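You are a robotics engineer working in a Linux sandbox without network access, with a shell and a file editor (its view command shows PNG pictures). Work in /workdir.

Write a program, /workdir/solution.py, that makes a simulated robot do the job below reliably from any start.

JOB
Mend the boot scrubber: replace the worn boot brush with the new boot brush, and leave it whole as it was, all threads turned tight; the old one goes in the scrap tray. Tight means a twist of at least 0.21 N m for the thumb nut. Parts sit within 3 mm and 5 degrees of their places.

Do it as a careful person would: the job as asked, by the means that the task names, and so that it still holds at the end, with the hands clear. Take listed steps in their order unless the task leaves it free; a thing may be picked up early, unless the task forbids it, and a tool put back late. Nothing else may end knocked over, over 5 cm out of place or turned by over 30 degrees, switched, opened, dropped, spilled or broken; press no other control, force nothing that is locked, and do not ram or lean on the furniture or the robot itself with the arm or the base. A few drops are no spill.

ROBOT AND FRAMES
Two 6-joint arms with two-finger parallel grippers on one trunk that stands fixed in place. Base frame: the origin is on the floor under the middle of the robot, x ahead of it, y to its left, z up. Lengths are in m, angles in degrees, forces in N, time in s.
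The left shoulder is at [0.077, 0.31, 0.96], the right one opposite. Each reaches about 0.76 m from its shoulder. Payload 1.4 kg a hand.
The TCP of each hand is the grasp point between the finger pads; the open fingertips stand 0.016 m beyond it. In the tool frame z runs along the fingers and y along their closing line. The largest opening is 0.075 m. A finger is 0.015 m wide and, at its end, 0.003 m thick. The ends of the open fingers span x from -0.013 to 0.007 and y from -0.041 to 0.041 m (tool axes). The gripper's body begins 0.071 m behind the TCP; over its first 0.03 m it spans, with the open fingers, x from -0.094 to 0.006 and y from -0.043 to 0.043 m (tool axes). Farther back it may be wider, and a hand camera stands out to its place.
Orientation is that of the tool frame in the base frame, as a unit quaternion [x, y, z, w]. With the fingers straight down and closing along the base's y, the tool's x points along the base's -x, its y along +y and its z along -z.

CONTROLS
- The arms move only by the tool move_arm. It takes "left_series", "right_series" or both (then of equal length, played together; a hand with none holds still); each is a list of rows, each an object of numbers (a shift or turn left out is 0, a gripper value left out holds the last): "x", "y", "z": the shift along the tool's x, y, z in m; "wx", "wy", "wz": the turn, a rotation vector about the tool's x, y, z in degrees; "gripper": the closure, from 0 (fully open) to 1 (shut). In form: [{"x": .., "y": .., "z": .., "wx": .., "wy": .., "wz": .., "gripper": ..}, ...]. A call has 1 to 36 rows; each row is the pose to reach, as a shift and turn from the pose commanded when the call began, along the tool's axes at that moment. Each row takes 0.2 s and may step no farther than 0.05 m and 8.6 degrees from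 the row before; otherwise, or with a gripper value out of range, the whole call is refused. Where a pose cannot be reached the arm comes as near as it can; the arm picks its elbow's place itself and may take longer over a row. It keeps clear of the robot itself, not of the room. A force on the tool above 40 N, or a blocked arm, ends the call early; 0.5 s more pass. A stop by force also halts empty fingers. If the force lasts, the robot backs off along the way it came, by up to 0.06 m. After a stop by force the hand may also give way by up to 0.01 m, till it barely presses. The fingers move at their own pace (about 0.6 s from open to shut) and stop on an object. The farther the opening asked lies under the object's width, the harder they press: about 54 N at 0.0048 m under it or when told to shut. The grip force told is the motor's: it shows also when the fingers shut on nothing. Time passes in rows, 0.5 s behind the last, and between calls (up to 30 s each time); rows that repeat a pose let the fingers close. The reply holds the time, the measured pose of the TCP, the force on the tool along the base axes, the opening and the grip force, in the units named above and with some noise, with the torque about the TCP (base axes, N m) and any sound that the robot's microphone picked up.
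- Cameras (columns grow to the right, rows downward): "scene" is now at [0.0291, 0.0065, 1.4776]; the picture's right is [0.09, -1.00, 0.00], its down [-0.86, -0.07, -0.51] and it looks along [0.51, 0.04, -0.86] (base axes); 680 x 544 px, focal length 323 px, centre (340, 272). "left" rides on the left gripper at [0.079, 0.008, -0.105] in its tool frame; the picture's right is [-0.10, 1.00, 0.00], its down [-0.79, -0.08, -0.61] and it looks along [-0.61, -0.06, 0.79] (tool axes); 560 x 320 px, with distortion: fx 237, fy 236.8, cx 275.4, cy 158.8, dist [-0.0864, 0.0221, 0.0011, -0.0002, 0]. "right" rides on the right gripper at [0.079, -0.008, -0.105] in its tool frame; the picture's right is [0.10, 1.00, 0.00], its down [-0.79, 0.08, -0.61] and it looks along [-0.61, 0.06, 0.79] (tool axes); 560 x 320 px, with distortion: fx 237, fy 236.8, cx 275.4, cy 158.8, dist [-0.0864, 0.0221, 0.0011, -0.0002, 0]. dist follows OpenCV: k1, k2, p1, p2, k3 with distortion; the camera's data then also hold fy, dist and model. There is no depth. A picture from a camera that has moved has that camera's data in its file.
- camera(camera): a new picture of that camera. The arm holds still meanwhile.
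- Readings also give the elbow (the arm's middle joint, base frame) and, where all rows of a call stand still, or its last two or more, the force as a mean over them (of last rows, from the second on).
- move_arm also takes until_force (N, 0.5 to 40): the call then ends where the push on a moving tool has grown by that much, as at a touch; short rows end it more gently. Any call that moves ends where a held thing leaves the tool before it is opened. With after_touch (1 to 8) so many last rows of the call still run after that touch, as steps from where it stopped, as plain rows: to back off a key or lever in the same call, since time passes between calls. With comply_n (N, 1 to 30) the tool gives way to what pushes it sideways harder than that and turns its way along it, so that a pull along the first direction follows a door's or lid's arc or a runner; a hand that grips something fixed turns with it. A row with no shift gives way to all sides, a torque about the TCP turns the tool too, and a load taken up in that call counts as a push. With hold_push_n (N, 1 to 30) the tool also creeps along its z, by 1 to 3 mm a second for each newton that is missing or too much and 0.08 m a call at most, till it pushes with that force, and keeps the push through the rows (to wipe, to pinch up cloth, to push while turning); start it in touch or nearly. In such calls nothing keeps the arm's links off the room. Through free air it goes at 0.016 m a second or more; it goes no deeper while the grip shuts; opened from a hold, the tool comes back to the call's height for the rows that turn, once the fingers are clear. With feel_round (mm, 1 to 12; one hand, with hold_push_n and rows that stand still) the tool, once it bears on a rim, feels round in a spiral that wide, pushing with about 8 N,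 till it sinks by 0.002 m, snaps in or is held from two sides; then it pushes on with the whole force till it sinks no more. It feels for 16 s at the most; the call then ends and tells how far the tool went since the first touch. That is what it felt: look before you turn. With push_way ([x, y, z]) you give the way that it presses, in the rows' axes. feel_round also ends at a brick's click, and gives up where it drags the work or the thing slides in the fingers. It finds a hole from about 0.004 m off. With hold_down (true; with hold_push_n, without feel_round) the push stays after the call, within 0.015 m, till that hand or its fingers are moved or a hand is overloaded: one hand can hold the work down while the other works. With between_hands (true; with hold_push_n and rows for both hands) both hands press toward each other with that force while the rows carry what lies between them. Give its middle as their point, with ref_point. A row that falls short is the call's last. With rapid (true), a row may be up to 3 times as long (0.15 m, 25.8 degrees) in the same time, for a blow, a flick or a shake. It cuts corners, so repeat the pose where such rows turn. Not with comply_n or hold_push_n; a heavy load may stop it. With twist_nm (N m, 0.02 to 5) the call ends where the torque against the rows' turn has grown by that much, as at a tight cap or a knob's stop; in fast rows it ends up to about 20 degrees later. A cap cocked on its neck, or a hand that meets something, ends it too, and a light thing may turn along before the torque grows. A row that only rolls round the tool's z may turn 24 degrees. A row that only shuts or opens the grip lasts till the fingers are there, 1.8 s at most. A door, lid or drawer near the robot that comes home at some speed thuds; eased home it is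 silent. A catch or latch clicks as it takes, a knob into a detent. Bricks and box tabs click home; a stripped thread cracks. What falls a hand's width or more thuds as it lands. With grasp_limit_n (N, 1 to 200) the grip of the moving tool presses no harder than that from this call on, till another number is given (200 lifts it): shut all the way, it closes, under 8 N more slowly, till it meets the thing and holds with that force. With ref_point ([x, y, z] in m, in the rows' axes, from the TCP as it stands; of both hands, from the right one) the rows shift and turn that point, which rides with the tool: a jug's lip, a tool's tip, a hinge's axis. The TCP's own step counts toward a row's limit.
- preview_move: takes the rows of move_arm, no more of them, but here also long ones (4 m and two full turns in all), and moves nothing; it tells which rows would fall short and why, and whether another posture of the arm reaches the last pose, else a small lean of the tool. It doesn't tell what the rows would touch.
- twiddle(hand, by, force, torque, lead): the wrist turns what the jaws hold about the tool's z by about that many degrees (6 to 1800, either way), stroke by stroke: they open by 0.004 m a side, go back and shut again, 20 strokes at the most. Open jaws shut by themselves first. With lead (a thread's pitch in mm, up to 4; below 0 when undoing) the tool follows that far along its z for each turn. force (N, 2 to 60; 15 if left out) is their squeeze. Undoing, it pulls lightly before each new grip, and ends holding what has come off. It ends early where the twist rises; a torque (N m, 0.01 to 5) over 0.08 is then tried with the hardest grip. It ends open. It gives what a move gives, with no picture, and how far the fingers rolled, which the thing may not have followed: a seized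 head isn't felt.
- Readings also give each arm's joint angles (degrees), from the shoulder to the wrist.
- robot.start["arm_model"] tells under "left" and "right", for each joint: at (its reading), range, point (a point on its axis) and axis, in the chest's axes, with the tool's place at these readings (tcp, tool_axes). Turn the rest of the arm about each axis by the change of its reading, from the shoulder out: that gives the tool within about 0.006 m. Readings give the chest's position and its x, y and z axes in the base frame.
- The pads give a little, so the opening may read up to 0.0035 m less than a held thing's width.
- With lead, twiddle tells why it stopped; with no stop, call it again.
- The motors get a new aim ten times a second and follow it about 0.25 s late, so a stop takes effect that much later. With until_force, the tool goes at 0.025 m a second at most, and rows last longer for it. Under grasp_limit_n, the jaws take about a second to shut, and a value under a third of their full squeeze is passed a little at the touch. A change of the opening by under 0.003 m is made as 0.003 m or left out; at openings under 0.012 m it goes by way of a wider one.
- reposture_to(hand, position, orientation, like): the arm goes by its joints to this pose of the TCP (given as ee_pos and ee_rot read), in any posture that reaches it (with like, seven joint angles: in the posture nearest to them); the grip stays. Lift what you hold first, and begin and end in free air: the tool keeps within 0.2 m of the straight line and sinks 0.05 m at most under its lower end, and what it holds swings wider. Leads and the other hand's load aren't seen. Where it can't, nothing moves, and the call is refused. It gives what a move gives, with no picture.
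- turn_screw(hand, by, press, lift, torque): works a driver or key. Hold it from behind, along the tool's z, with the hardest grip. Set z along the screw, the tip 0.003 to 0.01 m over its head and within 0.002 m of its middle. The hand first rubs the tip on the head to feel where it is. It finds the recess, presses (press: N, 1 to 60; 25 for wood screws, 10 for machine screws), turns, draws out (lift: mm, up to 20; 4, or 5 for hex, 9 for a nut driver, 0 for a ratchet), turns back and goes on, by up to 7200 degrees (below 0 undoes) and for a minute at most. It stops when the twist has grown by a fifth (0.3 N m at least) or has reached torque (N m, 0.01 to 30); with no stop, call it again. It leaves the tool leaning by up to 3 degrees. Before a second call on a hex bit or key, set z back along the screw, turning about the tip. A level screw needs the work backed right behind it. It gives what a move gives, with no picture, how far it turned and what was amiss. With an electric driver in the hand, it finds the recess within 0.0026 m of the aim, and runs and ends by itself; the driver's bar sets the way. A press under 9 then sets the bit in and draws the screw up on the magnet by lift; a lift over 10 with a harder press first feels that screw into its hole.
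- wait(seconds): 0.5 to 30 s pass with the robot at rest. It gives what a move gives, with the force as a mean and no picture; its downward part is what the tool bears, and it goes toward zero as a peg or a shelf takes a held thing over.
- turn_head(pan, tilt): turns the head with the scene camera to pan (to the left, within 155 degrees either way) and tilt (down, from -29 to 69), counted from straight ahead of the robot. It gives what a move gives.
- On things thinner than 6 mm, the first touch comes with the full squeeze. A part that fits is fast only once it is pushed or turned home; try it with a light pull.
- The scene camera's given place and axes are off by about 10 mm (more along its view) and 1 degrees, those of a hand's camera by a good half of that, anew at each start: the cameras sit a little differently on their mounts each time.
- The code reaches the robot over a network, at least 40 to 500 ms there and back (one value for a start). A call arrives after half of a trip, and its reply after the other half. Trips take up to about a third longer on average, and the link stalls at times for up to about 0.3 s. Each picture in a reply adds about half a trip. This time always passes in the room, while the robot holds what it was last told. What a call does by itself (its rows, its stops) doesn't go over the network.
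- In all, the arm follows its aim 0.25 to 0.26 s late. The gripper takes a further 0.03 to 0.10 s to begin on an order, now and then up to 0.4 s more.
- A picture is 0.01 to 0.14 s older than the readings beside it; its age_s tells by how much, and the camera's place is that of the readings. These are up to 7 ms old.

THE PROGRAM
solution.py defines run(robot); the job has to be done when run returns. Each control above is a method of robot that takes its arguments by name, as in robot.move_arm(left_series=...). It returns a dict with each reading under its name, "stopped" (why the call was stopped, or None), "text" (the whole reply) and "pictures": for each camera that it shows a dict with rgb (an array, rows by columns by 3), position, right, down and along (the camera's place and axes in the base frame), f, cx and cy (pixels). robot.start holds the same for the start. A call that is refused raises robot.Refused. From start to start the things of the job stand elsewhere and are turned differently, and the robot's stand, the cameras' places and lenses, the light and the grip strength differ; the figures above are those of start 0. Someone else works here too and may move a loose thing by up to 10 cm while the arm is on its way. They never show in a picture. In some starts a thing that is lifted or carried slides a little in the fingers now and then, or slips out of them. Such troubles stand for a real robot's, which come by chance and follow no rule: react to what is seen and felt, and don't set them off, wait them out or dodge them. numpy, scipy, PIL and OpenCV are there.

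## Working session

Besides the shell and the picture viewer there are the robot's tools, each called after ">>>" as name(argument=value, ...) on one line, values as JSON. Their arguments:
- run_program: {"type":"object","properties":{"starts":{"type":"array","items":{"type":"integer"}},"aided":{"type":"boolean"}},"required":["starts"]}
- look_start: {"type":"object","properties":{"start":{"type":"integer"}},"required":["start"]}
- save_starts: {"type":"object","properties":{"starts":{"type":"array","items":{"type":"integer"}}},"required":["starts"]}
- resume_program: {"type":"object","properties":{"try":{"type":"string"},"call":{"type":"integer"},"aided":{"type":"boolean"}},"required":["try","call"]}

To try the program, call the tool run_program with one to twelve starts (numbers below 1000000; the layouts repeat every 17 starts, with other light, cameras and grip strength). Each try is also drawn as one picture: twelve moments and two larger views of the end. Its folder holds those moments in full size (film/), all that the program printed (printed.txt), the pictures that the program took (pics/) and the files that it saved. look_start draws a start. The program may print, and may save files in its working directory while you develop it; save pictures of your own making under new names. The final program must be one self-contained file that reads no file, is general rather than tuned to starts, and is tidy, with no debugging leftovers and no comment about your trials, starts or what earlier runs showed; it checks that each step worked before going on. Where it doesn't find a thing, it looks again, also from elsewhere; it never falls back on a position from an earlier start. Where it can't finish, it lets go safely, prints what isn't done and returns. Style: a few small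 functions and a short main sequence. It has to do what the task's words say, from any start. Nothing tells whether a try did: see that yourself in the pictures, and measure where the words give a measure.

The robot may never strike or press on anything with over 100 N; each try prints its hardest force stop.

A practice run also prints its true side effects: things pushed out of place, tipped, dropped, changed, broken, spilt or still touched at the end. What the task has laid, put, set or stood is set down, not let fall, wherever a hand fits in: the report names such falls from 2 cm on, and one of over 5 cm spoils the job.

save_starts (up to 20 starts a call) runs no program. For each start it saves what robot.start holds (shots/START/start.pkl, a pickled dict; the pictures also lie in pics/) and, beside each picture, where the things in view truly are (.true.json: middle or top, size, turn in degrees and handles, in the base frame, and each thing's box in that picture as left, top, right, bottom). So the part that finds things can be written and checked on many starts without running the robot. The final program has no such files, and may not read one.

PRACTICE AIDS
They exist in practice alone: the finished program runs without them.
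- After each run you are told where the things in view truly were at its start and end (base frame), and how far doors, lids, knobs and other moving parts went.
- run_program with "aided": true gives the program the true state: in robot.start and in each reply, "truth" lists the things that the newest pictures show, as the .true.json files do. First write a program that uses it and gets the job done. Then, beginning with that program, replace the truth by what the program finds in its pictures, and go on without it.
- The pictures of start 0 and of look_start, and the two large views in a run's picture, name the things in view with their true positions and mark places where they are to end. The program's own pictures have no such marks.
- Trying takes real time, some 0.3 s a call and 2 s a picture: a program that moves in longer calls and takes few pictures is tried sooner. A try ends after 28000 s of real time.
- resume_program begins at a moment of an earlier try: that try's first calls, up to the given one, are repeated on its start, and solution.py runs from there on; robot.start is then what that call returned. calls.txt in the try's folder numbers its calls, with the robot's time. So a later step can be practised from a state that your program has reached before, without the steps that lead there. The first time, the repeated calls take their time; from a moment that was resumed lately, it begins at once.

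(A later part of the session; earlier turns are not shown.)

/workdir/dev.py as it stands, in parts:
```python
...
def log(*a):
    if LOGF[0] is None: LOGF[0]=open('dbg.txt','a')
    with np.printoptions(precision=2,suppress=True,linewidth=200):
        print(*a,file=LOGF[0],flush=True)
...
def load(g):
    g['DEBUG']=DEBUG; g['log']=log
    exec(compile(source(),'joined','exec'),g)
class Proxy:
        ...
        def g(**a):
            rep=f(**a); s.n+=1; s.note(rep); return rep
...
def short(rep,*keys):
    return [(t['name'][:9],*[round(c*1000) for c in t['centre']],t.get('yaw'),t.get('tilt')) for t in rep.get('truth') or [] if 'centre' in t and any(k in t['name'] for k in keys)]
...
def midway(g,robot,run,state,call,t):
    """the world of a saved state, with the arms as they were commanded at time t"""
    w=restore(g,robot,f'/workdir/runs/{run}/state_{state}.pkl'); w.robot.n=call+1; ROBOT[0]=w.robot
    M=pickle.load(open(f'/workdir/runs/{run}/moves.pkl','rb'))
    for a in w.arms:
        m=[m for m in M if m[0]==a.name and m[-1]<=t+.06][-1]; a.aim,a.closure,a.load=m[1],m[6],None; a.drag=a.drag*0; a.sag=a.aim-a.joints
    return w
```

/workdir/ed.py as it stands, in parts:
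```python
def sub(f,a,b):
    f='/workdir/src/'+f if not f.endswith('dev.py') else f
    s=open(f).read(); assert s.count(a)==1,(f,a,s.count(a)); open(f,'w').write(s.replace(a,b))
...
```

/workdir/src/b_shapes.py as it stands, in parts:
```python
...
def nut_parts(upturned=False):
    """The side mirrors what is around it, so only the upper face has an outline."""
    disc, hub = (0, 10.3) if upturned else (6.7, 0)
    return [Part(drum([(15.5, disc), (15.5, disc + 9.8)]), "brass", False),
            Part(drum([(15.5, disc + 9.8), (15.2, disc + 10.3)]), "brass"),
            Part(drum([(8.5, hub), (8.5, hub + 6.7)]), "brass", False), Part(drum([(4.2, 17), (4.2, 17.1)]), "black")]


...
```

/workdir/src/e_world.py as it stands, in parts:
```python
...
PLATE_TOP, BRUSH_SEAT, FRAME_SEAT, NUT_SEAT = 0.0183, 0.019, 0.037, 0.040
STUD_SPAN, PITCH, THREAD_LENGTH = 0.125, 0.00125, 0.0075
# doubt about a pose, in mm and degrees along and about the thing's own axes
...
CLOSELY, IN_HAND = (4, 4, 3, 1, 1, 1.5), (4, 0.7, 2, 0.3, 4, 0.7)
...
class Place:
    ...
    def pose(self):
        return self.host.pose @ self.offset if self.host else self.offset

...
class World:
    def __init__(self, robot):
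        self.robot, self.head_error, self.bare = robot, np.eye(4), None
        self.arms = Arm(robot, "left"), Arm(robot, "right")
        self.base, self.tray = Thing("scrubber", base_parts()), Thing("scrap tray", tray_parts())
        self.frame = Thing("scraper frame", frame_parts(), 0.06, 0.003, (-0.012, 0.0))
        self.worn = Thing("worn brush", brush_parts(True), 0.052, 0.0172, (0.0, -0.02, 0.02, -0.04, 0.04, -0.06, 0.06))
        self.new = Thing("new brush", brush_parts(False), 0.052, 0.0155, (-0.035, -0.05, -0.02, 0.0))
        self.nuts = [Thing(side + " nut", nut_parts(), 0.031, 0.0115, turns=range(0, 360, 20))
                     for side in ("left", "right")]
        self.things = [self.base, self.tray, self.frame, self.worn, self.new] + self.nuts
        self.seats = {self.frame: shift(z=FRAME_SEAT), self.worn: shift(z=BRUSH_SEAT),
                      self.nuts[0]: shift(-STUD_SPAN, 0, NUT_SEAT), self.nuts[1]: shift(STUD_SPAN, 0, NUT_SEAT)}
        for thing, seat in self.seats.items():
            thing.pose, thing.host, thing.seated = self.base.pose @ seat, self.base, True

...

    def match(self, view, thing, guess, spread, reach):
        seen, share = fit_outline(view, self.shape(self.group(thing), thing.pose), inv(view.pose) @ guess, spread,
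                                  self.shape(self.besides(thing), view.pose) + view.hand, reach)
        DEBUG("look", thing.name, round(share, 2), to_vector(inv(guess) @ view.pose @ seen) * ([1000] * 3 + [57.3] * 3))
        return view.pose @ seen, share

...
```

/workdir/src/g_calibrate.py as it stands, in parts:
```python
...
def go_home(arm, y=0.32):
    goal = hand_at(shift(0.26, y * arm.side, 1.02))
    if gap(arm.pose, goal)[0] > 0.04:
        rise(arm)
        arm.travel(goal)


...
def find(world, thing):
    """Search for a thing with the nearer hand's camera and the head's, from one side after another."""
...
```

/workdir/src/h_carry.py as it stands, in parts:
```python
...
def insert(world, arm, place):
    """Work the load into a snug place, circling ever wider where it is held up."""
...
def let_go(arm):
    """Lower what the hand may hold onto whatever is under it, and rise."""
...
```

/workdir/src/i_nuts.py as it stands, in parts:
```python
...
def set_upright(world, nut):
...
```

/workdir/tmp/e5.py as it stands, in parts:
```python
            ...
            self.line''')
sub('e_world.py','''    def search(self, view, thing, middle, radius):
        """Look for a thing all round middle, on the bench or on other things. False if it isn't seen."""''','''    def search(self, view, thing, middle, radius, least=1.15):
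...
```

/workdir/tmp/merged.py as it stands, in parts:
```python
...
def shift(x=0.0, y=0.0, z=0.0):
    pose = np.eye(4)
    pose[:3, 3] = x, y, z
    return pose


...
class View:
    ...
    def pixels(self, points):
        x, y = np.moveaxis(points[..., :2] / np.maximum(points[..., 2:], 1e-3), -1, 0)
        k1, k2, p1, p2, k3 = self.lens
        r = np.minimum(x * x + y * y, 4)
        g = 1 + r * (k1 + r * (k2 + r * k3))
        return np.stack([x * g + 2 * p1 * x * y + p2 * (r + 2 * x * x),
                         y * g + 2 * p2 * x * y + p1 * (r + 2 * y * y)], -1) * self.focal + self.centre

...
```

```bash
cd /workdir && cat src/i_nuts.py src/z_main.py; cat dev.py; cat res.sh lg.sh merge.py
```

```text
# ---------------------------------------------------------------- the thumb nuts

TIGHT = 0.65  # N m as read; the joints' friction makes up to 0.25 of it
SWING = 38  # how far the hand can lean before its body or camera nears the bench


def upturned(world, nut):
    """Whether the nut lies on its head: seen at a slant, its bore then stands off the middle of its rim."""
    evidence = 0.0
    for roll in (0, 50, -50):
        view, fits = hand_view(world, nut.pose, CRUISE, roll), []
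        for nut.parts in (nut_parts(False), nut_parts(True)):
            fits.append(world.match(view, nut, nut.pose, ROUGHLY, 12))
        if max(fits[0][1], fits[1][1]) > 0.6:
            evidence += fits[1][1] - fits[0][1]
            nut.pose = fits[int(evidence > 0)][0]
        if abs(evidence) > 0.1:
            break
    nut.parts = nut_parts(evidence > 0)
    return evidence > 0


def room_to_swing(world, nut):
    """A place for the nut, an arm and its yaw there, at which the hand can lean far to both sides."""
    for place, arm, angle in product(free_places(world, world.frame), world.arms, (0, 180)):
        yaw = yaw_of(place.pose) + angle
        poses = [hand_at(place.pose @ shift(z=0.01), yaw, lean) for lean in (-SWING, 0, SWING)]
        if all(fits_hand(world, arm, nut, pose, 4) for pose in poses) and plan(world, nut, place):
            return place, arm, yaw
    raise Failed(f"there is no room to turn the {nut.name} over")


def turn_over(world, nut):
    """Stand a nut that lies on its head on its rim, and then on its foot, by two swings about the closing line."""
    def hand(height, lean):
        return hand_at(at_height(nut.pose, floor + height), yaw, lean)

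    place, arm, yaw = room_to_swing(world, nut)
    put(world, pick(world, nut, place), place)
    floor = nut.pose[2, 3]
    take_turn(world, arm)
    arm.grip(nut.opening)
    arm.travel(aloft(arm, hand(0.05, 0)))
    for lean in (0, -SWING):
        arm.line(hand(0.05, lean))
        if not look(world, arm, nut, RESTING, 16):
            raise Mishap(f"the {nut.name} is not where it was")
    for height in (0.011, 0.015):
        arm.settle(hand(0.025, -SWING), 0.0015)
        arm.line(hand(height, -SWING), speed=0.03, touching=True)
        arm.grip(0)
        take(arm, nut)
        carry(arm, hand(0.032, -SWING), hand(0.032, SWING))
        lower(arm, hand(0.015, SWING))
        nut.pose = shift(*apply(arm.pose @ inv(arm.grasp), [0, 0, 0.005]))
        DEBUG("swung", nut.pose[:3, 3] * 1000, floor)
        arm.relax()
        arm.grip(nut.opening)
        arm.load = None
        arm.line(hand(0.025, SWING))
    nut.pose, nut.parts = at_height(nut.pose, floor), nut_parts()
    rise(arm)


def set_upright(world, nut):
    for _ in range(4):
        if not upturned(world, nut):
            return
        turn_over(world, nut)
        find(world, nut)
    raise Failed(f"the {nut.name} lies on its head")


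def undone(world, nut):
    """The share of the thread that lies under the nut."""
    return (inv(world.base.pose @ world.seats[nut]) @ nut.pose)[2, 3] / THREAD_LENGTH


def on_stud(world, nut):
    return gap(world.base.pose @ world.seats[nut], nut.pose)[0] < THREAD_LENGTH + 0.008


def on_nut(nut, yaw, lean, lift=0.0):
    return hand_at(nut.pose @ shift(z=nut.hold + lift), yaw, lean)


def plan_strokes(world, nut):
    """The arm and lean that give a wide stroke about the nut, and that stroke's yaws, anticlockwise."""
    ways = []
    for arm, lean in product(world.arms, range(0, 31, 5)):
        run = []
        for yaw in arm.bearing(nut.pose) + np.linspace(-100, 100, 13):
            run = run + [yaw] if arm.slack(on_nut(nut, yaw, lean), on_nut(nut, yaw, lean, 0.04)) > 3 else []
            if len(run) > 3:
                ways.append((2.5 * len(run) - lean + 100 * arm.side * nut.pose[1, 3], arm, lean, run))
    if not ways:
        raise Failed(f"the {nut.name} is out of reach")
    return max(ways, key=lambda way: way[0])[1:]


def strokes(world, nut, way):
    """Grip the nut time and again at the start of a stroke (way 1 undoes); yields the arm and the stroke's poses."""
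    arm, lean, yaws = plan_strokes(world, nut)
    DEBUG("strokes", arm.name, lean, yaws[0] - arm.bearing(nut.pose), yaws[-1] - arm.bearing(nut.pose))
    yaws, lead, nut.host = yaws[::way], np.ptp(yaws) / 360 * PITCH, world.base
    take_turn(world, arm)
    arm.grip(nut.opening)
    arm.travel(aloft(arm, on_nut(nut, yaws[0], lean)))
    for spread, reach, lift in ((ROUGHLY, 24, 0.03), (CLOSELY, 10, 0.014)):
        if not world.fit(arm.snap(), world.base, spread, reach):
            raise Mishap("the scrubber is not where it was")
        arm.line(on_nut(nut, yaws[0], lean, lift))
    for _ in range(int(1.7 * THREAD_LENGTH / lead)):
        arm.settle(on_nut(nut, yaws[0], lean), 0.002)
        arm.grip(0)
        if not holds(arm, nut):
            raise Mishap(f"the fingers missed the {nut.name}")
        height = np.clip(undone(world, nut) * THREAD_LENGTH + way * lead, 0, THREAD_LENGTH)
        nut.pose = world.base.pose @ world.seats[nut] @ shift(z=height)
        yield arm, [on_nut(nut, yaw, lean, 0.004 * way) for yaw in yaws]
        arm.grip(nut.opening)
        arm.play(arm.postures([on_nut(nut, yaw, lean) for yaw in yaws[::-1]]), rapid=True)
    rise(arm)


def unscrew(world, nut):
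    """Turn the nut till it follows a light pull; the hand keeps hold of it."""
    if not on_stud(world, nut):
        return None
    for arm, poses in strokes(world, nut, 1):
        gripped = arm.pose[2, 3]
        arm.play(arm.postures(poses[1:]), touching=True, rapid=True)
        if undone(world, nut) > 0.8:
            arm.line(at_height(poses[-1], gripped + 0.012), touching=True)
            risen = arm.pose[2, 3] - gripped
            DEBUG("pull", risen * 1000)
            if risen > 0.0055:
                nut.pose = shift(*nut.pose[:3, 3]) @ shift(z=risen) @ turn(z=yaw_of(arm.pose @ DOWN))
                return take(arm, nut)
            arm.line(poses[-1], touching=True)
    raise Failed(f"the {nut.name} does not come off")


def wind_up(arm, poses):
    """Turn on in small steps along the stroke for as long as the nut resists; True once it is tight."""
    steps = [between(a, b, t) for a, b in zip(poses, poses[1:]) for t in (0.25, 0.5, 0.75, 1)]
    ahead = [pose for pose in steps if arm.roll(pose) < arm.roll(arm.pose) - 2]
    for pose in ahead[:14]:
        if arm.twist > TIGHT:
            break
        arm.play(arm.postures([pose]), touching=True)
    return arm.twist > TIGHT


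def tighten(world, nut):
    """Run the nut down, slowly toward the end, and turn it tight. False if it binds early or never does."""
    if not on_stud(world, nut):
        return False
    for arm, poses in strokes(world, nut, -1):
        if undone(world, nut) < 0.15:
            whole = arm.line(*poses[1:], touching=True, twist_nm=0.35)
        else:
            whole = arm.play(arm.postures(poses[1:]), touching=True, rapid=True, twist_nm=0.35)
        if (not whole or arm.twist > 0.4) and wind_up(arm, poses):
            DEBUG("tight", undone(world, nut), arm.twist)
            arm.relax()
            arm.grip(nut.opening)
            rise(arm)
            return undone(world, nut) < 0.25
    return False


# ---------------------------------------------------------------- the job

def take_off(world, nut):
    persist(unscrew, world, nut, world.base)
    bring(world, nut, Place(world.base, shift(world.seats[nut][0, 3], -0.068, PLATE_TOP)))


def screw_on(world, nut):
    for _ in range(3):
        bring(world, nut, Place(world.base, world.seats[nut] @ shift(z=THREAD_LENGTH), 0.0095, snug=True))
        if persist(tighten, world, nut, world.base):
            return
        persist(unscrew, world, nut, world.base)
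    raise Failed(f"the {nut.name} does not go tight on the frame")


def job(world):
    base, frame, (left_nut, right_nut) = world.base, world.frame, world.nuts
    return [("find the parts", get_ready),
            ("take off the left nut", take_off, left_nut),
            ("take off the right nut", take_off, right_nut),
            ("take off the scraper frame", set_aside, frame),
            ("put the worn brush in the scrap tray", bring, world.worn, Place(world.tray, shift(z=0.004) @ turn(z=90), 0.026)),
            ("fit the new brush", bring, world.new, Place(base, shift(z=BRUSH_SEAT), 0.006, snug=True)),
            ("put the scraper frame back", bring, frame, Place(base, shift(z=FRAME_SEAT), 0.026, snug=True)),
            ("screw the left nut tight", screw_on, left_nut),
            ("screw the right nut tight", screw_on, right_nut)]


def run(robot):
    world = World(robot)
    steps = job(world)
    try:
        while steps:
            _, action, *things = steps[0]
            action(world, *things)
            steps.pop(0)
        print("The boot scrubber is mended.")
    except (Failed, robot.Refused) as reason:
        print(f"Stopped: {reason}. Still to do: {'; '.join(step[0] for step in steps)}.")
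    for arm in world.arms:
        with suppress(Failed, robot.Refused):
            let_go(arm)
            go_home(arm)
"""development helpers: join the sources, log to files"""
import glob,pickle,os,cv2,numpy as np
def source(): return ''.join(open(f).read() for f in sorted(glob.glob('/workdir/src/*.py')))
N=[0]; LOGF=[None]; FITS=[]
def log(*a):
    if LOGF[0] is None: LOGF[0]=open('dbg.txt','a')
    with np.printoptions(precision=2,suppress=True,linewidth=200):
        print(*a,file=LOGF[0],flush=True)
def overlay(view,uv,ok,s=2):
    im=cv2.resize(view.rgb[:,:,::-1],None,fx=s,fy=s,interpolation=cv2.INTER_CUBIC)
    for p,o in zip(uv,ok):
        cv2.circle(im,tuple((((p+0.5)*s-0.5)*16).astype(int)),16,(0,255,0) if o else (255,0,255),-1,cv2.LINE_AA,4)
    return im
MOVES=[]; SAVE=[True]; LAST=[0]
def DEBUG(kind,*a):
    if kind=='fit':
        FITS.append(a); del FITS[:-40]
        if SAVE[0]:
            N[0]+=1; os.makedirs('fits',exist_ok=True); cv2.imwrite('fits/%03d.jpg'%N[0],overlay(*a),[1,80]); LAST[0]=(N[0],len(a[2]))
    elif kind=='input':
        if SAVE[0]:
            v=a[0]; os.makedirs('fits',exist_ok=True)
            if getattr(v,'file',None) is None: v.file='fits/v%03d.png'%(N[0]+1); cv2.imwrite(v.file,v.rgb[:,:,::-1])
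            pk=lambda P:[p.__dict__ for p in P]
            pickle.dump(({k:x for k,x in v.__dict__.items() if k not in('rgb','colour','hand')},pk(a[1]),a[2],a[3],pk(a[4]),a[5]),open('fits/%03d.pkl'%(N[0]+1),'wb'))
    elif kind=='move':
        arm,opt,n=a; r=arm.reply
        MOVES.append((arm.name,arm.aim,arm.joints,n,opt,arm.load and arm.load.name,arm.closure,arm.force,r['time_s']))
        ex=[l for l in r['text'].split('\n') if not l.startswith(('left_','right_','time','chest','head','left joints','right joints'))]
        log('  t%.1f'%r['time_s'],arm.name[0],'n',n,arm.pose[:3,3]*1000,'F',arm.force,'Tz',r[arm.name+'_ft_torque'][2],'w',round(arm.opening*1000,1),'g',r[arm.name+'_grip_force'],opt or '',*ex)
    else:
        log(kind,*a,*(['fit',LAST[0]] if kind=='look' else []))
        if kind in('put','MISHAP','aligned','found') and ROBOT[0]: log('    truth',ROBOT[0].n,*short(ROBOT[0].last if kind=='put' else ROBOT[0].seen,'scrubber base','boot','frame','nut','tray'))
def load(g):
    g['DEBUG']=DEBUG; g['log']=log
    exec(compile(source(),'joined','exec'),g)
class Proxy:
    """counts calls; keeps the newest truth"""
    def __init__(s,robot,n=0):
        s.r=robot; s.n=n; s.start=robot.start; s.Refused=robot.Refused; s.truth={}; s.seen={}; s.note(robot.start)
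    def note(s,rep):
        for t in rep.get('truth') or []:
            k=t['name']
            if k=='thumb nut':
                old=[kk for kk in s.truth if kk.startswith('nut')]
                near=[kk for kk in old if np.linalg.norm(np.array(s.truth[kk]['centre'])-t['centre'])<0.02]
                k=near[0] if near else 'nut%d'%len(old)
            s.truth[k]=t
        s.last=rep
        if rep.get('truth'): s.seen=rep
    def __getattr__(s,k):
        f=getattr(s.r,k)
        def g(**a):
            rep=f(**a); s.n+=1; s.note(rep); return rep
        return g
def short(rep,*keys):
    return [(t['name'][:9],*[round(c*1000) for c in t['centre']],t.get('yaw'),t.get('tilt')) for t in rep.get('truth') or [] if 'centre' in t and any(k in t['name'] for k in keys)]
def save(world,tag):
    ix=lambda t: None if t is None else world.things.index(t)
    st={'n':world.robot.n,'arms':[{k:v for k,v in a.__dict__.items() if k not in('robot','reply')}|{'load':ix(a.load)} for a in world.arms],
        'poses':[(t.pose,ix(t.host),t.seated) for t in world.things],'extra':{k:v for k,v in world.__dict__.items() if isinstance(v,(np.ndarray,float,int))}}
    pickle.dump(st,open('state_%s.pkl'%tag,'wb')); log('== saved',tag,'call',world.robot.n)
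def restore(g,robot,path):
    st=pickle.load(open(path,'rb'))
    class R: start=pickle.load(open(os.path.dirname(path)+'/start.pkl','rb'))
    pickle.dump(R.start,open('start.pkl','wb'))
    w=g['World'](R); w.robot=Proxy(robot,st['n']); th=lambda i: None if i is None else w.things[i]
    for a,d in zip(w.arms,st['arms']): d.pop('limits',0); a.__dict__.update(d); a.robot=w.robot; a.load=th(a.load)
    for t,(p,h,*s) in zip(w.things,st['poses']): t.pose=p; t.host=th(h); t.seated=s[0] if s else t is w.worn
    w.__dict__.update(st['extra']); r=w.robot.wait(seconds=.5)
    for a in w.arms: a.read(r)
    return w
def main(g,robot,resume=None,first=0,last=99):
    import traceback
    if resume: w=restore(g,robot,resume)
    else: pickle.dump(robot.start,open('start.pkl','wb')); w=g['World'](Proxy(robot))
    ROBOT[0]=w.robot
    for i,(name,f,*a) in enumerate(g['job'](w)):
        if not first<=i<=last: continue
        log('=====',i,name)
        try: f(w,*a)
        except Exception as e: log('FAILED',i,name,repr(e),traceback.format_exc()[-700:]); print('FAILED',name,e); break
        save(w,str(i))
    else: log('ALL DONE')
    pickle.dump(MOVES,open('moves.pkl','wb'))
    for a in w.arms: g['let_go'](a); g['go_home'](a)
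    w.robot.camera(camera='scene')
ROBOT=[None]
def midway(g,robot,run,state,call,t):
    """the world of a saved state, with the arms as they were commanded at time t"""
    w=restore(g,robot,f'/workdir/runs/{run}/state_{state}.pkl'); w.robot.n=call+1; ROBOT[0]=w.robot
    M=pickle.load(open(f'/workdir/runs/{run}/moves.pkl','rb'))
    for a in w.arms:
        m=[m for m in M if m[0]==a.name and m[-1]<=t+.06][-1]; a.aim,a.closure,a.load=m[1],m[6],None; a.drag=a.drag*0; a.sag=a.aim-a.joints
    return w
#!/bin/bash
# res.sh RUN STATE [last]  -> solution.py resumes after that step; no args: whole job
if [ -z "$1" ]; then A=""; else A=",resume='/workdir/runs/$1/state_$2.pkl',first=$(($2+1)),last=${3:-99}"; grep "saved $2 " runs/$1/dbg.txt; fi
cat > solution.py <<F
import sys; sys.path.insert(0,'/workdir')
import dev; dev.load(globals())
def run(robot): dev.main(globals(),robot$A)
F
#!/bin/bash
python /workdir/lg.py "$@"
"""the tidy single file: the sources without the DEBUG calls"""
import dev,re,sys
s=dev.source()
s=re.sub(r'^[ ]*(if [^\n]*: )?DEBUG\(.*\n','',s,flags=re.M)
assert 'DEBUG' not in s
open(sys.argv[1] if len(sys.argv)>1 else 'solution.py','w').write(s.rstrip()+'\n')
compile(s,'s','exec'); print(s.count('\n'),'lines; longest',max(map(len,s.split('\n'))))
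```

>>> resume_program(try="023_start65", call=179, aided=true)

```text
start 65: the program crashed; ended at 383 s after 19 calls; force stops 0; side effects: bs nut1 is still touched; picture: runs/024_start65/film.png
truly, at the start (base frame, m): scrubber base middle [0.333, -0.05, 0.819], turned -77.0 degrees; new boot brush middle [0.357, 0.219, 0.802], turned -3.0 degrees; scraper frame middle [0.333, -0.05, 0.828], turned -77.0 degrees; thumb nut middle [0.306, 0.072, 0.828], turned -77.0 degrees; thumb nut middle [0.361, -0.172, 0.828], turned -77.0 degrees; worn boot brush middle [0.333, -0.05, 0.818], turned -77.0 degrees; scrap top [0.363, -0.329, 0.784], turned -92.0 degrees; scrap tray middle [0.363, -0.329, 0.795], turned -92.0 degrees; scrubber leaflet middle [0.598, -0.085, 0.913], turned -89.0 degrees; right bench drawer middle [0.356, -0.287, 0.662], slid to 0.0 (shut 0.0, open 0.33); middle bench drawer middle [0.356, 0.22, 0.662], slid to 0.0 (shut 0.0, open 0.33); sole brush middle [0.5, -0.48, 0.797], turned -70.0 degrees; olive duster middle [0.556, 0.334, 0.793], its own corners [[0.618, 0.396, 0.781], [0.499, 0.375, 0.782], [0.499, 0.304, 0.782], [0.62, 0.298, 0.782]], 36% lying open
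truly, at the end (base frame, m): scrubber base middle [0.333, -0.05, 0.819], turned -77.0 degrees; new boot brush middle [0.357, 0.219, 0.802], turned -3.0 degrees; scraper frame middle [0.333, -0.05, 0.828], turned -77.0 degrees; thumb nut middle [0.242, 0.058, 0.807], turned -110.0 degrees; thumb nut middle [0.286, -0.178, 0.808], turned -151.0 degrees; worn boot brush middle [0.333, -0.05, 0.818], turned -77.0 degrees; scrap top [0.363, -0.329, 0.784], turned -92.0 degrees; scrap tray middle [0.363, -0.329, 0.795], turned -92.0 degrees; scrubber leaflet middle [0.598, -0.085, 0.913], turned -89.0 degrees; sole brush middle [0.5, -0.48, 0.797], turned -70.0 degrees
truly, parts that move: right bench drawer slides from 0 (shut) to 330 (open) mm: 0 at the start, 0 to 0 on the way, 0 at the end; middle bench drawer slides from 0 (shut) to 330 (open) mm: 0 at the start, 0 to 0 on the way, 0 at the end; left small cupboard door turns from 0 (shut) to 112 (open) degrees: 0 at the start, 0 to 0 on the way, 0 at the end; right small cupboard door turns from 0 (shut) to 112 (open) degrees: 0 at the start, 0 to 0 on the way, 0 at the end; left bench drawer slides from 0 (shut) to 330 (open) mm: 0 at the start, 0 to 0 on the way, 0 at the end
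Traceback (most recent call last):
  File "solution.py", line 6, in run
    let_go(a); find(w,w.base); find(w,nut); set_upright(w,nut)
                                            ~~~~~~~~~~~^^^^^^^
  File "joined", line 1155, in set_upright
  File "joined", line 1125, in turn_over
  File "joined", line 919, in pick
  File "joined", line 887, in take
<run_path>.Mishap: the fingers missed the right nut
```

```bash
cd /workdir && cut -c1-200 runs/024_start65/dbg.txt | head -80; ls runs/024_start65/fits | head -80
```

```text
  t354.1 r n 1 [ 311.14 -183.82  867.64] F [ 0.6  0.7 -0.5] Tz -0.03 w 74.9 g 0.1 
  t355.7 r n 4 [ 310.23 -184.47  904.33] F [-1.  -0.1 -1.8] Tz 0.05 w 74.9 g 0.2 
  t357.2 r n 4 [274.1  -97.99 962.85] F [-2.9 -3.9 -2.7] Tz 0.06 w 74.9 g 0.1 {'rapid': True}
look scrubber 0.97 [-0.38  1.53  0.22 -0.06  0.1   0.73] fit (1, 438)
look scrubber 0.97 [-3.38  4.52 -0.23 -0.1   0.18  0.73] fit (2, 438)
cand 0 0.51 0.97 [328.26 -46.73 779.77]
  t360.3 r n 4 [ 245.38 -214.29  969.93] F [2.9 2.6 2.7] Tz 0.01 w 74.9 g 0.0 {'rapid': True}
look right nut 0.0 [-0.  0. -0.  0.  0.  0.] fit (3, 24)
look right nut 0.0 [-0.  0. -0.  0.  0.  0.] fit (3, 24)
cand 0 0.2 0.0 [ 278.14 -210.92  780.  ]
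look right nut 0.79 [-1.35 -0.04  0.08 -0.05  0.18 -0.12] fit (4, 24)
cand 0.0183 0.53 0.79 [ 276.79 -177.96  798.38]
look right nut 0.0 [-0.  0. -0.  0.  0.  0.] fit (4, 24)
cand 0.0183 0.42 0.0 [263.14 -99.92 798.3 ]
look right nut 0.0 [-0.  0. -0.  0.  0.  0.] fit (4, 24)
cand 0.0183 0.36 0.0 [248.14 -33.92 798.3 ]
look right nut 0.0 [-0.  0. -0.  0.  0.  0.] fit (4, 24)
cand 0.0183 0.33 0.0 [386.14 -54.92 798.3 ]
look right nut 0.0 [-0.  0. -0.  0.  0.  0.] fit (5, 16)
cand 0.0183 0.22 0.0 [ 419.14 -174.92  798.3 ]
look right nut 0.0 [-0.  0. -0.  0.  0.  0.] fit (5, 16)
cand 0.04 0.44 0.0 [ 251.14 -114.92  820.  ]
look right nut 0.0 [ 0.  0. -0.  0.  0.  0.] fit (5, 16)
cand 0.04 0.35 0.0 [455.14 -63.92 820.  ]
look right nut 0.0 [-0.  0. -0.  0.  0.  0.] fit (6, 16)
cand 0.04 0.34 0.0 [368.14 -72.92 820.  ]
look right nut 0.0 [-0.  0. -0.  0.  0.  0.] fit (7, 18)
cand 0.04 0.26 0.0 [ 395.14 -180.92  820.  ]
look right nut 0.05 [-6.07  3.86  0.04 -0.03 -0.01  0.07] fit (8, 19)
cand 0.06 0.46 0.05 [ 236.07 -120.06  840.04]
look right nut 0.12 [-6.16  1.18 -0.06 -0.03 -0.01 -0.04] fit (9, 16)
cand 0.06 0.4 0.12 [226.98 -77.73 839.94]
look right nut 0.0 [-0.  0. -0.  0.  0.  0.] fit (9, 16)
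cand 0.06 0.35 0.0 [419.14 -33.92 840.  ]
look right nut 0.0 [-0.  0. -0.  0.  0.  0.] fit (9, 16)
cand 0.06 0.33 0.0 [428.14 -75.92 840.  ]
look right nut 0.0 [-0.  0. -0.  0.  0.  0.] fit (10, 14)
cand 0.06 0.32 0.0 [350.14 -87.92 840.  ]
  t362.5 r n 3 [ 214.15 -213.71  905.83] F [3.3 0.3 0.8] Tz -0.02 w 74.9 g 0.2 {'rapid': True}
look right nut 0.69 [-1.85  1.33 -0.92  0.11  0.12 -0.25] fit (11, 26)
look right nut 1.0 [-1.32  1.57  4.48  0.3  -0.38 -0.2 ] fit (12, 21)
plan right nut left 20 0 5.328030944452962 -17.980458997728277
plan right nut left 20 0 5.328030944452962 -17.980458997728277
  t367.4 r n 5 [ 257.54 -320.62 1023.75] F [-2.9  1.6 -4. ] Tz -0.04 w 74.9 g 0.0 {'rapid': True}
  t368.4 l n 1 [ 257.8   320.17 1030.6 ] F [-0.2  0.1  0.4] Tz 0.03 w 48.6 g 0.0 
  t373.3 l n 20 [ 271.84 -162.83  905.12] F [-3.4  9.5 -1.9] Tz -0.06 w 48.6 g 0.1 {'rapid': True}
look right nut 0.94 [-2.74  5.25  5.27 -0.13 -1.26  0.01] fit (13, 34)
  t375.5 l n 3 [ 274.76 -165.06  860.59] F [ 2.9 -8.7  0.4] Tz 0.03 w 48.6 g 0.1 
look right nut 0.93 [-1.19  0.33  0.35 -0.2  -0.26  0.03] fit (14, 30)
  t377.9 l n 6 [ 275.78 -166.22  841.94] F [ 0.1 -1.1  1.8] Tz -0.01 w 48.6 g 0.0 
  t379.4 l n 3 [ 275.75 -165.39  839.41] F [ 1.3 -2.7 -0.1] Tz -0.02 w 48.6 g 0.0 
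  t380.8 l n 3 [ 274.84 -166.71  829.74] F [-1.1  2.6  1. ] Tz 0.01 w 48.6 g 0.0 
  t382.5 l n 1 [ 275.33 -167.82  830.21] F [ 0.2 -0.5  3.8] Tz -0.02 w 16.3 g 54.4 
001.jpg
001.pkl
002.jpg
002.pkl
003.jpg
003.pkl
004.jpg
004.pkl
005.jpg
005.pkl
006.jpg
006.pkl
007.jpg
007.pkl
008.jpg
008.pkl
009.jpg
009.pkl
010.jpg
010.pkl
011.jpg
011.pkl
012.jpg
012.pkl
013.jpg
013.pkl
014.jpg
014.pkl
v001.png
v003.png
v011.png
v013.png
v014.png
```

```bash
cd /workdir && python - <<'E'
import cv2,numpy as np
ims=[]
for f in ['004','011','012','013','014']:
    im=cv2.imread(f'runs/024_start65/fits/{f}.jpg')
    m=((im[:,:,1]>220)&(im[:,:,0]<90)&(im[:,:,2]<90))
    ys,xs=np.nonzero(m); cy,cx=int(ys.mean()),int(xs.mean())
    im=cv2.copyMakeBorder(im,120,120,120,120,cv2.BORDER_CONSTANT)
    ims.append(cv2.resize(im[cy:cy+240,cx:cx+240],None,fx=1.6,fy=1.6,interpolation=cv2.INTER_CUBIC))
ims.append(ims[0]*0)
cv2.imwrite('tmp/m.png',np.vstack([np.hstack(ims[:3]),np.hstack(ims[3:])]))
E
ls runs/024_start65 runs/024_start65/film
```

```text
runs/024_start65:
calls.txt
dbg.txt
film
film.png
fits
pics
printed.txt
solution.py
start.pkl

runs/024_start65/film:
00_0s.png
01_23s.png
02_49s.png
03_67s.png
04_94s.png
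05_122s.png
06_150s.png
07_190s.png
08_225s.png
09_266s.png
10_331s.png
11_383s.png<stdin>:6: RuntimeWarning: Mean of empty slice.
numpy/_core/_methods.py:144: RuntimeWarning: invalid value encountered in scalar divide
  ret = ret.dtype.type(ret / rcount)
Traceback (most recent call last):
  File "<stdin>", line 6, in <module>
ValueError: cannot convert float NaN to integer
```

View /workdir/tmp/m.png

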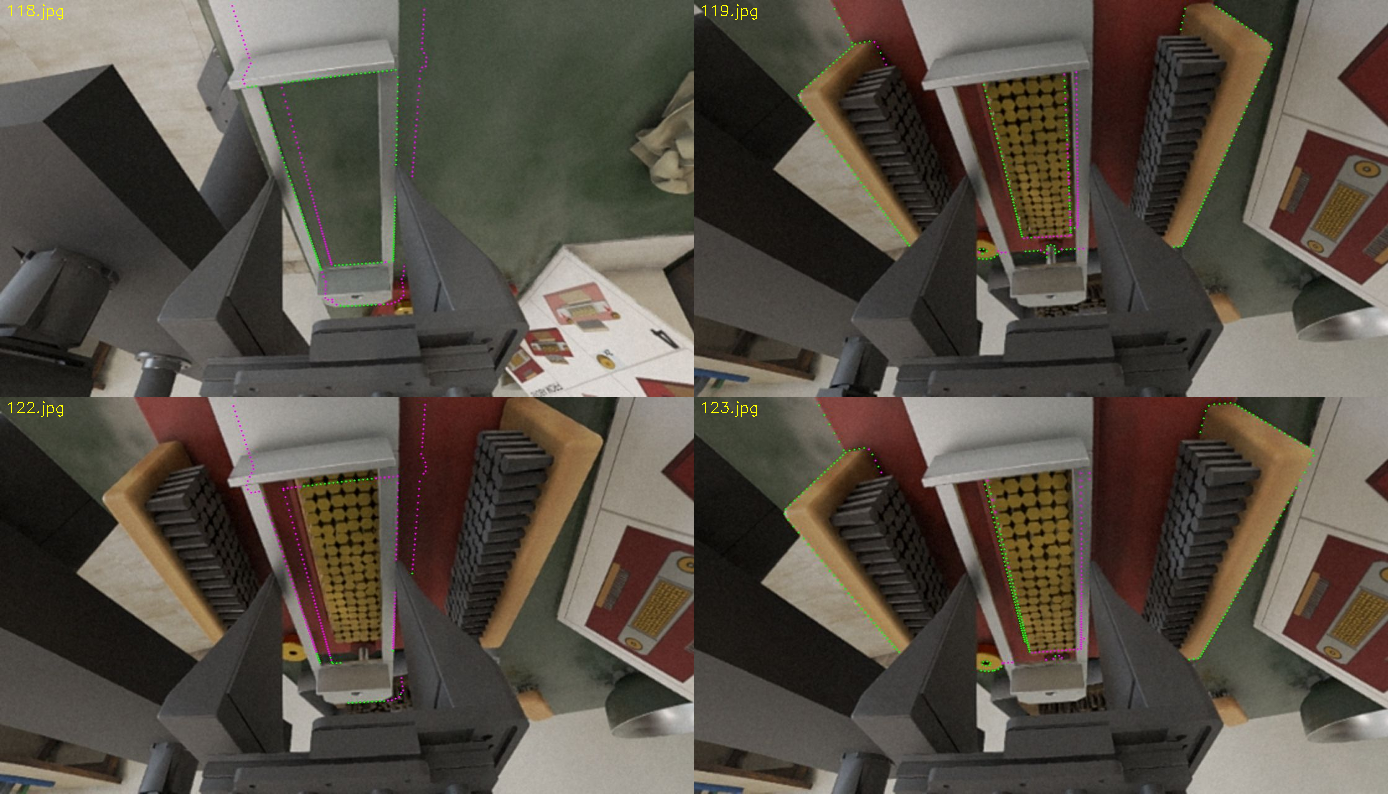

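```bash
cd /workdir && cat > crop.py <<'E'
import cv2,numpy as np,sys,pickle,glob
run=sys.argv[1]; ims=[]
import dev; g={}; dev.SAVE[0]=False; dev.load(g)
for f in sys.argv[2:]:
    f='%03d'%int(f)
    im=cv2.imread(f'runs/{run}/fits/{f}.jpg'); d=pickle.load(open(f'runs/{run}/fits/{f}.pkl','rb'))
    v=g['View'].__new__(g['View']); v.__dict__.update(d[0]); cx,cy=(v.pixels(d[2][:3,3])*2).astype(int)
    im=cv2.copyMakeBorder(im,120,120,120,120,cv2.BORDER_CONSTANT)
    c=cv2.resize(im[cy:cy+240,cx:cx+240],None,fx=1.6,fy=1.6,interpolation=cv2.INTER_CUBIC); cv2.putText(c,f,(4,16),0,.5,(0,255,255)); ims.append(c)
while len(ims)%3: ims.append(ims[0]*0)
cv2.imwrite('tmp/m.png',np.vstack([np.hstack(ims[i:i+3]) for i in range(0,len(ims),3)]))
E
python crop.py 024_start65 4 11 12 13 14
```

```text
(no output)
```

View /workdir/tmp/m.png

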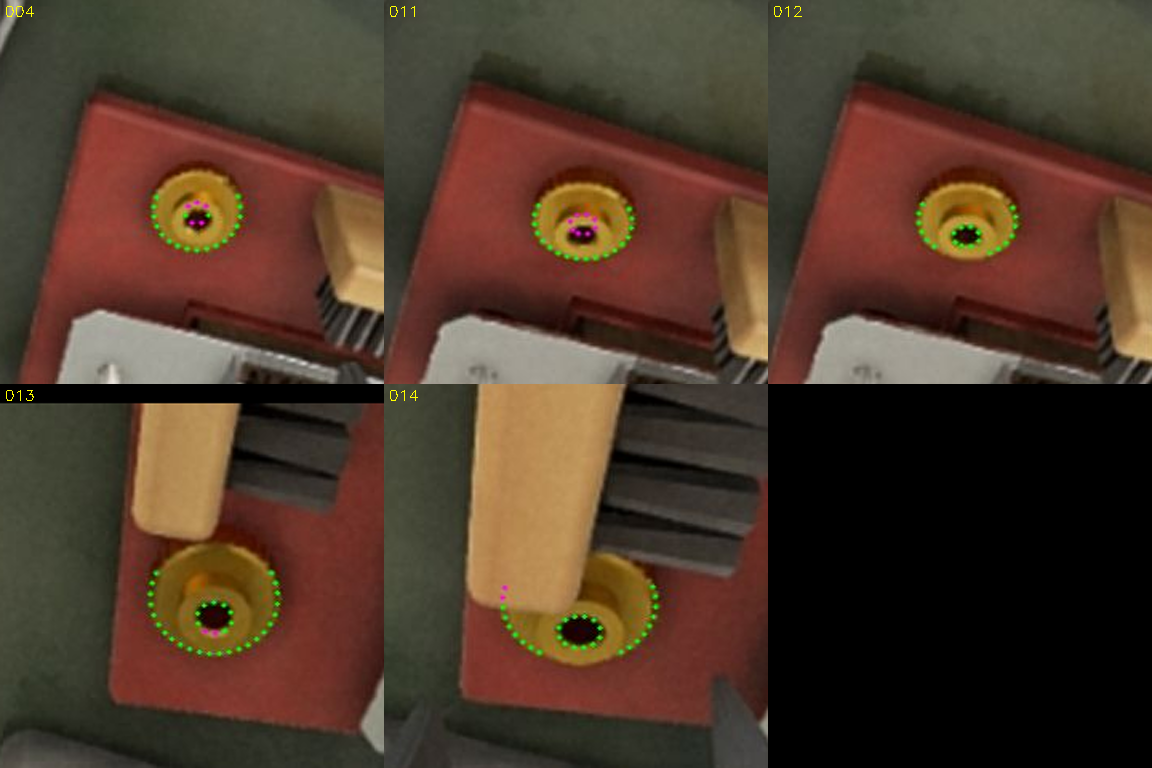

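```bash
cd /workdir && cat > tmp/e6.py <<'E'
import sys; sys.path.insert(0,'/workdir')
from ed import *
sub('e_world','''    def match(self, view, thing, guess, spread, reach):
''','''    def match(self, view, thing, guess, spread, reach):
        if thing in self.nuts and spread is not IN_HAND:  # too small to tell its distance by, so it keeps its height
            spread = *spread[:2], 1, *spread[3:]
''')
sub('i_nuts','''    evidence = 0.0
    for roll in (0, 50, -50):''','''    evidence = 0.0
    for roll in (0, 50, -50):''')
sub('i_nuts','''    nut.parts = nut_parts(evidence > 0)
    return evidence > 0
''','''    nut.parts, nut.hold = nut_parts(evidence > 0), 0.008 if evidence > 0 else NUT_HOLD
    return evidence > 0
''')
sub('e_world','0.031, 0.0115, turns','0.031, NUT_HOLD, turns')
sub('e_world','STUD_SPAN, PITCH, THREAD_LENGTH = 0.125, 0.00125, 0.0075','STUD_SPAN, PITCH, THREAD_LENGTH, NUT_HOLD = 0.125, 0.00125, 0.0075, 0.0115')
E
cat ed.py; python tmp/e6.py && grep -n "NUT_HOLD" src/*.py
```

```text
def sub(f,a,b):
    f='/workdir/src/'+f if not f.endswith('dev.py') else f
    s=open(f).read(); assert s.count(a)==1,(f,a,s.count(a)); open(f,'w').write(s.replace(a,b))
def func(f,name,new):
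    """replace a top-level function"""
    import re
    f='/workdir/src/'+f; s=open(f).read(); i=s.index('def %s('%name); m=re.search(r'\n\n\n|\n*\Z',s[i:])
    open(f,'w').write(s[:i]+new.strip('\n')+s[i+m.start():])Traceback (most recent call last):
  File "/workdir/tmp/e6.py", line 3, in <module>
    sub('e_world','''    def match(self, view, thing, guess, spread, reach):
    ~~~^^^^^^^^^^^^^^^^^^^^^^^^^^^^^^^^^^^^^^^^^^^^^^^^^^^^^^^^^^^^^^^^^^^^^
    ''','''    def match(self, view, thing, guess, spread, reach):
    ^^^^^^^^^^^^^^^^^^^^^^^^^^^^^^^^^^^^^^^^^^^^^^^^^^^^^^^^^^^^^^
            if thing in self.nuts and spread is not IN_HAND:  # too small to tell its distance by, so it keeps its height
            ^^^^^^^^^^^^^^^^^^^^^^^^^^^^^^^^^^^^^^^^^^^^^^^^^^^^^^^^^^^^^^^^^^^^^^^^^^^^^^^^^^^^^^^^^^^^^^^^^^^^^^^^^^^^^
                spread = *spread[:2], 1, *spread[3:]
                ^^^^^^^^^^^^^^^^^^^^^^^^^^^^^^^^^^^^
    ''')
    ^^^^
  File "/workdir/ed.py", line 3, in sub
    s=open(f).read(); assert s.count(a)==1,(f,a,s.count(a)); open(f,'w').write(s.replace(a,b))
      ~~~~^^^
FileNotFoundError: [Errno 2] No such file or directory: '/workdir/src/e_world'
```

```bash
cd /workdir && cat > tmp/e6.py <<'E'
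import sys; sys.path.insert(0,'/workdir')
from ed import *
sub('e_world.py','''    def match(self, view, thing, guess, spread, reach):
''','''    def match(self, view, thing, guess, spread, reach):
        if thing in self.nuts and spread is not IN_HAND:  # too small to tell its distance by, so it keeps its height
            spread = *spread[:2], 1, *spread[3:]
''')
E
python tmp/e6.py; cat > solution.py <<'E'
import sys; sys.path.insert(0,'/workdir')
import dev; dev.load(globals())
def run(robot):
    w=dev.midway(globals(),robot,'023_start65',1,179,351.2); nut=w.nuts[1]; a=w.arms[1]
    nut.pose=shift(*a.pose[:2,3],.85); nut.host=None; nut.seated=False
    let_go(a); find(w,w.base); find(w,nut)
    try: set_upright(w,nut)
    except Failed as e: log('FAILED',e)
    log(*dev.short(w.robot.seen,'nut'))
    for a in w.arms: let_go(a); go_home(a)
E
```

```text
(no output)
```

>>> resume_program(try="023_start65", call=179, aided=true)

```text
start 65: the program ran to its end; ended at 379 s after 14 calls; force stops 0; side effects: none; picture: runs/025_start65/film.png
truly, at the start (base frame, m): scrubber base middle [0.333, -0.05, 0.819], turned -77.0 degrees; new boot brush middle [0.357, 0.219, 0.802], turned -3.0 degrees; scraper frame middle [0.333, -0.05, 0.828], turned -77.0 degrees; thumb nut middle [0.306, 0.072, 0.828], turned -77.0 degrees; thumb nut middle [0.361, -0.172, 0.828], turned -77.0 degrees; worn boot brush middle [0.333, -0.05, 0.818], turned -77.0 degrees; scrap top [0.363, -0.329, 0.784], turned -92.0 degrees; scrap tray middle [0.363, -0.329, 0.795], turned -92.0 degrees; scrubber leaflet middle [0.598, -0.085, 0.913], turned -89.0 degrees; right bench drawer middle [0.356, -0.287, 0.662], slid to 0.0 (shut 0.0, open 0.33); middle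 bench drawer middle [0.356, 0.22, 0.662], slid to 0.0 (shut 0.0, open 0.33); sole brush middle [0.5, -0.48, 0.797], turned -70.0 degrees; olive duster middle [0.556, 0.334, 0.793], its own corners [[0.618, 0.396, 0.781], [0.499, 0.375, 0.782], [0.499, 0.304, 0.782], [0.62, 0.298, 0.782]], 36% lying open
truly, at the end (base frame, m): scrubber base middle [0.333, -0.05, 0.819], turned -77.0 degrees; new boot brush middle [0.357, 0.219, 0.802], turned -3.0 degrees; scraper frame middle [0.333, -0.05, 0.828], turned -77.0 degrees; thumb nut middle [0.242, 0.058, 0.807], turned -110.0 degrees; thumb nut middle [0.284, -0.176, 0.807], turned -153.0 degrees; worn boot brush middle [0.333, -0.05, 0.818], turned -77.0 degrees; scrap top [0.363, -0.329, 0.784], turned -92.0 degrees; scrap tray middle [0.363, -0.329, 0.795], turned -92.0 degrees; sole brush middle [0.5, -0.48, 0.797], turned -70.0 degrees; olive duster middle [0.556, 0.334, 0.793], its own corners [[0.618, 0.396, 0.781], [0.499, 0.375, 0.782], [0.499, 0.304, 0.782], [0.62, 0.298, 0.782]], 36% lying open; school shoe middle [0.571, 0.475, 0.815], turned 4.0 degrees; scrubber leaflet middle [0.598, -0.085, 0.913], turned -89.0 degrees
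truly, parts that move: right bench drawer slides from 0 (shut) to 330 (open) mm: 0 at the start, 0 to 0 on the way, 0 at the end; middle bench drawer slides from 0 (shut) to 330 (open) mm: 0 at the start, 0 to 0 on the way, 0 at the end; right small cupboard door turns from 0 (shut) to 112 (open) degrees: 0 at the start, 0 to 0 on the way, 0 at the end
```

```bash
cd /workdir && grep -v "nut 0.0 \|^cand 0[.0-9]* [.0-9]* 0.0 " runs/025_start65/dbg.txt | cut -c1-200 | head -60
```

```text
  t354.1 r n 1 [ 311.14 -183.82  867.64] F [ 0.6  0.7 -0.5] Tz -0.03 w 74.9 g 0.1 
  t355.8 r n 4 [ 310.43 -184.07  905.32] F [ 2.4  1.9 -0.6] Tz 0.06 w 74.9 g 0.2 
  t357.4 r n 4 [274.6  -98.6  961.63] F [-2.3 -2.8 -2.3] Tz 0.05 w 74.9 g 0.1 {'rapid': True}
look scrubber 0.97 [-0.91  2.16  0.49  0.04  0.07  0.68] fit (1, 437)
look scrubber 0.97 [-3.92  5.17  0.04 -0.    0.15  0.68] fit (2, 438)
cand 0 0.5 0.97 [328.78 -46.06 780.04]
  t360.2 r n 4 [ 245.18 -213.59  969.23] F [2.6 2.4 2.7] Tz -0.01 w 74.9 g 0.0 {'rapid': True}
look right nut 0.79 [-0.85 -2.16  0.02 -0.09  0.17 -0.1 ] fit (4, 24)
cand 0.0183 0.54 0.79 [ 277.29 -177.08  798.32]
look right nut 0.11 [-5.35  2.85  0.   -0.02 -0.01  0.04] fit (8, 19)
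cand 0.06 0.46 0.11 [ 236.79 -121.07  840.  ]
look right nut 0.12 [-7.69  8.4   0.03 -0.05 -0.   -0.05] fit (9, 17)
cand 0.06 0.4 0.12 [225.45 -67.52 840.03]
  t362.4 r n 3 [ 214.36 -212.04  905.89] F [4.1 0.5 1. ] Tz 0.0 w 74.9 g 0.2 {'rapid': True}
look right nut 0.69 [-3.23  0.29  0.03  0.08 -0.05 -0.09] fit (11, 26)
look right nut 1.0 [ 1.41  3.28  0.15  0.19 -0.59  0.25] fit (12, 21)
plan right nut left 20 0 5.320611805014323 -17.980458997728277
plan right nut left 20 0 5.320611805014323 -17.980458997728277
  t367.4 r n 6 [ 256.63 -319.82 1024.72] F [-2.6  1.8 -3.7] Tz -0.06 w 74.9 g 0.0 {'rapid': True}
  t368.4 l n 1 [ 257.8   320.17 1030.6 ] F [-0.2  0.1  0.4] Tz 0.03 w 48.6 g 0.0 
  t373.3 l n 20 [ 273.7  -160.69  905.76] F [-3.5 10.9 -1.8] Tz -0.06 w 48.6 g 0.1 {'rapid': True}
look right nut 0.74 [ 4.02 -1.56  0.29 -0.23 -1.31 -0.25] fit (13, 31)
FAILED the right nut is not where it was
('thumb nut', 242, 58, 807, -110.0, 0) ('thumb nut', 284, -176, 807, -153.0, 180)
  t378.6 l n 20 [ 260.74  318.54 1029.65] F [ 2.4 -1.4  2.3] Tz 0.05 w 48.6 g 0.1 {'rapid': True}
```

```bash
cd /workdir && sed -i 's/nut.seated=False/nut.seated=False; nut.mishaps=1/' solution.py
```

```text
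(no output)
```

>>> resume_program(try="023_start65", call=179, aided=true)

```text
start 65: the program ran to its end; ended at 382 s after 17 calls; force stops 0; side effects: none; picture: runs/026_start65/film.png
truly, at the start (base frame, m): scrubber base middle [0.333, -0.05, 0.819], turned -77.0 degrees; new boot brush middle [0.357, 0.219, 0.802], turned -3.0 degrees; scraper frame middle [0.333, -0.05, 0.828], turned -77.0 degrees; thumb nut middle [0.306, 0.072, 0.828], turned -77.0 degrees; thumb nut middle [0.361, -0.172, 0.828], turned -77.0 degrees; worn boot brush middle [0.333, -0.05, 0.818], turned -77.0 degrees; scrap top [0.363, -0.329, 0.784], turned -92.0 degrees; scrap tray middle [0.363, -0.329, 0.795], turned -92.0 degrees; scrubber leaflet middle [0.598, -0.085, 0.913], turned -89.0 degrees; right bench drawer middle [0.356, -0.287, 0.662], slid to 0.0 (shut 0.0, open 0.33); middle bench drawer middle [0.356, 0.22, 0.662], slid to 0.0 (shut 0.0, open 0.33); sole brush middle [0.5, -0.48, 0.797], turned -70.0 degrees; olive duster middle [0.556, 0.334, 0.793], its own corners [[0.618, 0.396, 0.781], [0.499, 0.375, 0.782], [0.499, 0.304, 0.782], [0.62, 0.298, 0.782]], 36% lying open
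truly, at the end (base frame, m): scrubber base middle [0.333, -0.05, 0.819], turned -77.0 degrees; new boot brush middle [0.357, 0.219, 0.802], turned -3.0 degrees; scraper frame middle [0.333, -0.05, 0.828], turned -77.0 degrees; thumb nut middle [0.242, 0.058, 0.807], turned -110.0 degrees; thumb nut middle [0.284, -0.176, 0.807], turned -153.0 degrees; worn boot brush middle [0.333, -0.05, 0.818], turned -77.0 degrees; scrap top [0.363, -0.329, 0.784], turned -92.0 degrees; scrap tray middle [0.363, -0.329, 0.795], turned -92.0 degrees; sole brush middle [0.5, -0.48, 0.797], turned -70.0 degrees; olive duster middle [0.556, 0.334, 0.793], its own corners [[0.618, 0.396, 0.781], [0.499, 0.375, 0.782], [0.499, 0.304, 0.782], [0.62, 0.298, 0.782]], 36% lying open; school shoe middle [0.571, 0.475, 0.815], turned 4.0 degrees; scrubber leaflet middle [0.598, -0.085, 0.913], turned -89.0 degrees
truly, parts that move: right bench drawer slides from 0 (shut) to 330 (open) mm: 0 at the start, 0 to 0 on the way, 0 at the end; middle bench drawer slides from 0 (shut) to 330 (open) mm: 0 at the start, 0 to 0 on the way, 0 at the end; right small cupboard door turns from 0 (shut) to 112 (open) degrees: 0 at the start, 0 to 0 on the way, 0 at the end
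```

```bash
cd /workdir && grep -v "nut 0.0 \|^cand 0[.0-9]* [.0-9]* 0.0 " runs/026_start65/dbg.txt | cut -c1-170 | tail -n +17 | head -120
```

```text
plan right nut left 20 0 5.206814385428487 -17.980458997728277
plan right nut left 20 0 5.206814385428487 -17.980458997728277
  t366.9 r n 5 [ 256.84 -320.81 1024.63] F [-1.6  1.8 -3.5] Tz -0.05 w 74.9 g 0.0 {'rapid': True}
  t367.9 l n 1 [ 257.8   320.17 1030.6 ] F [-0.2  0.1  0.4] Tz 0.03 w 48.6 g 0.0 
  t372.7 l n 20 [ 273.99 -160.09  904.98] F [-3.7 10.1 -2. ] Tz -0.07 w 48.6 g 0.1 {'rapid': True}
look right nut 0.71 [ 5.06  0.3   0.27 -0.5  -1.28  1.  ] fit (13, 31)
  t374.6 l n 4 [ 278.39 -172.78  855.82] F [ 0.2 -1.1  2.1] Tz -0.04 w 48.6 g 0.1 
look right nut 0.62 [-0.53 -0.74  0.37  0.1  -0.47 -0.  ] fit (14, 32)
FAILED the right nut has moved
('thumb nut', 242, 58, 807, -110.0, 0) ('thumb nut', 284, -176, 807, -153.0, 180)
  t376.7 l n 4 [ 279.2  -174.16  902.21] F [-3.   5.2 -1.3] Tz 0.03 w 48.6 g 0.0 
  t381.5 l n 20 [ 256.7   319.7  1027.03] F [ 3.3 -0.8  3.2] Tz 0.03 w 48.6 g 0.1 {'rapid': True}
```

```bash
cd /workdir && python crop.py 026_start65 12 13 14; grep -n "cal \|^mount" runs/023_start65/dbg.txt | tail -4 | cut -c1-200
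```

```text
55:cal [ 0.3  -0.28  0.94  0.72  1.29 -4.1   0.23  0.05 -0.02  1.33 -0.65 -0.92] [328.61 -46.3  779.69] -77.42831003089363 1.1192877723884462
58:cal [ 0.28 -0.26  0.94  0.71  1.3  -4.08  0.19  0.19 -0.06  1.24 -0.66 -0.91] [328.79 -46.25 779.58] -77.390531948154 1.1335000111209248
61:cal [ 0.39 -0.16  0.77  0.77  1.32 -3.94  0.06  0.18 -0.01  1.27 -0.72 -1.19] [328.71 -47.18 779.72] -77.34561923078103 1.5352689819673524
64:cal [ 0.44 -0.14  0.82  0.71  1.32 -3.94  0.07  0.13  0.04  1.35 -0.69 -1.17] [328.37 -47.42 779.39] -77.39910766574856 2.107638439519265
```

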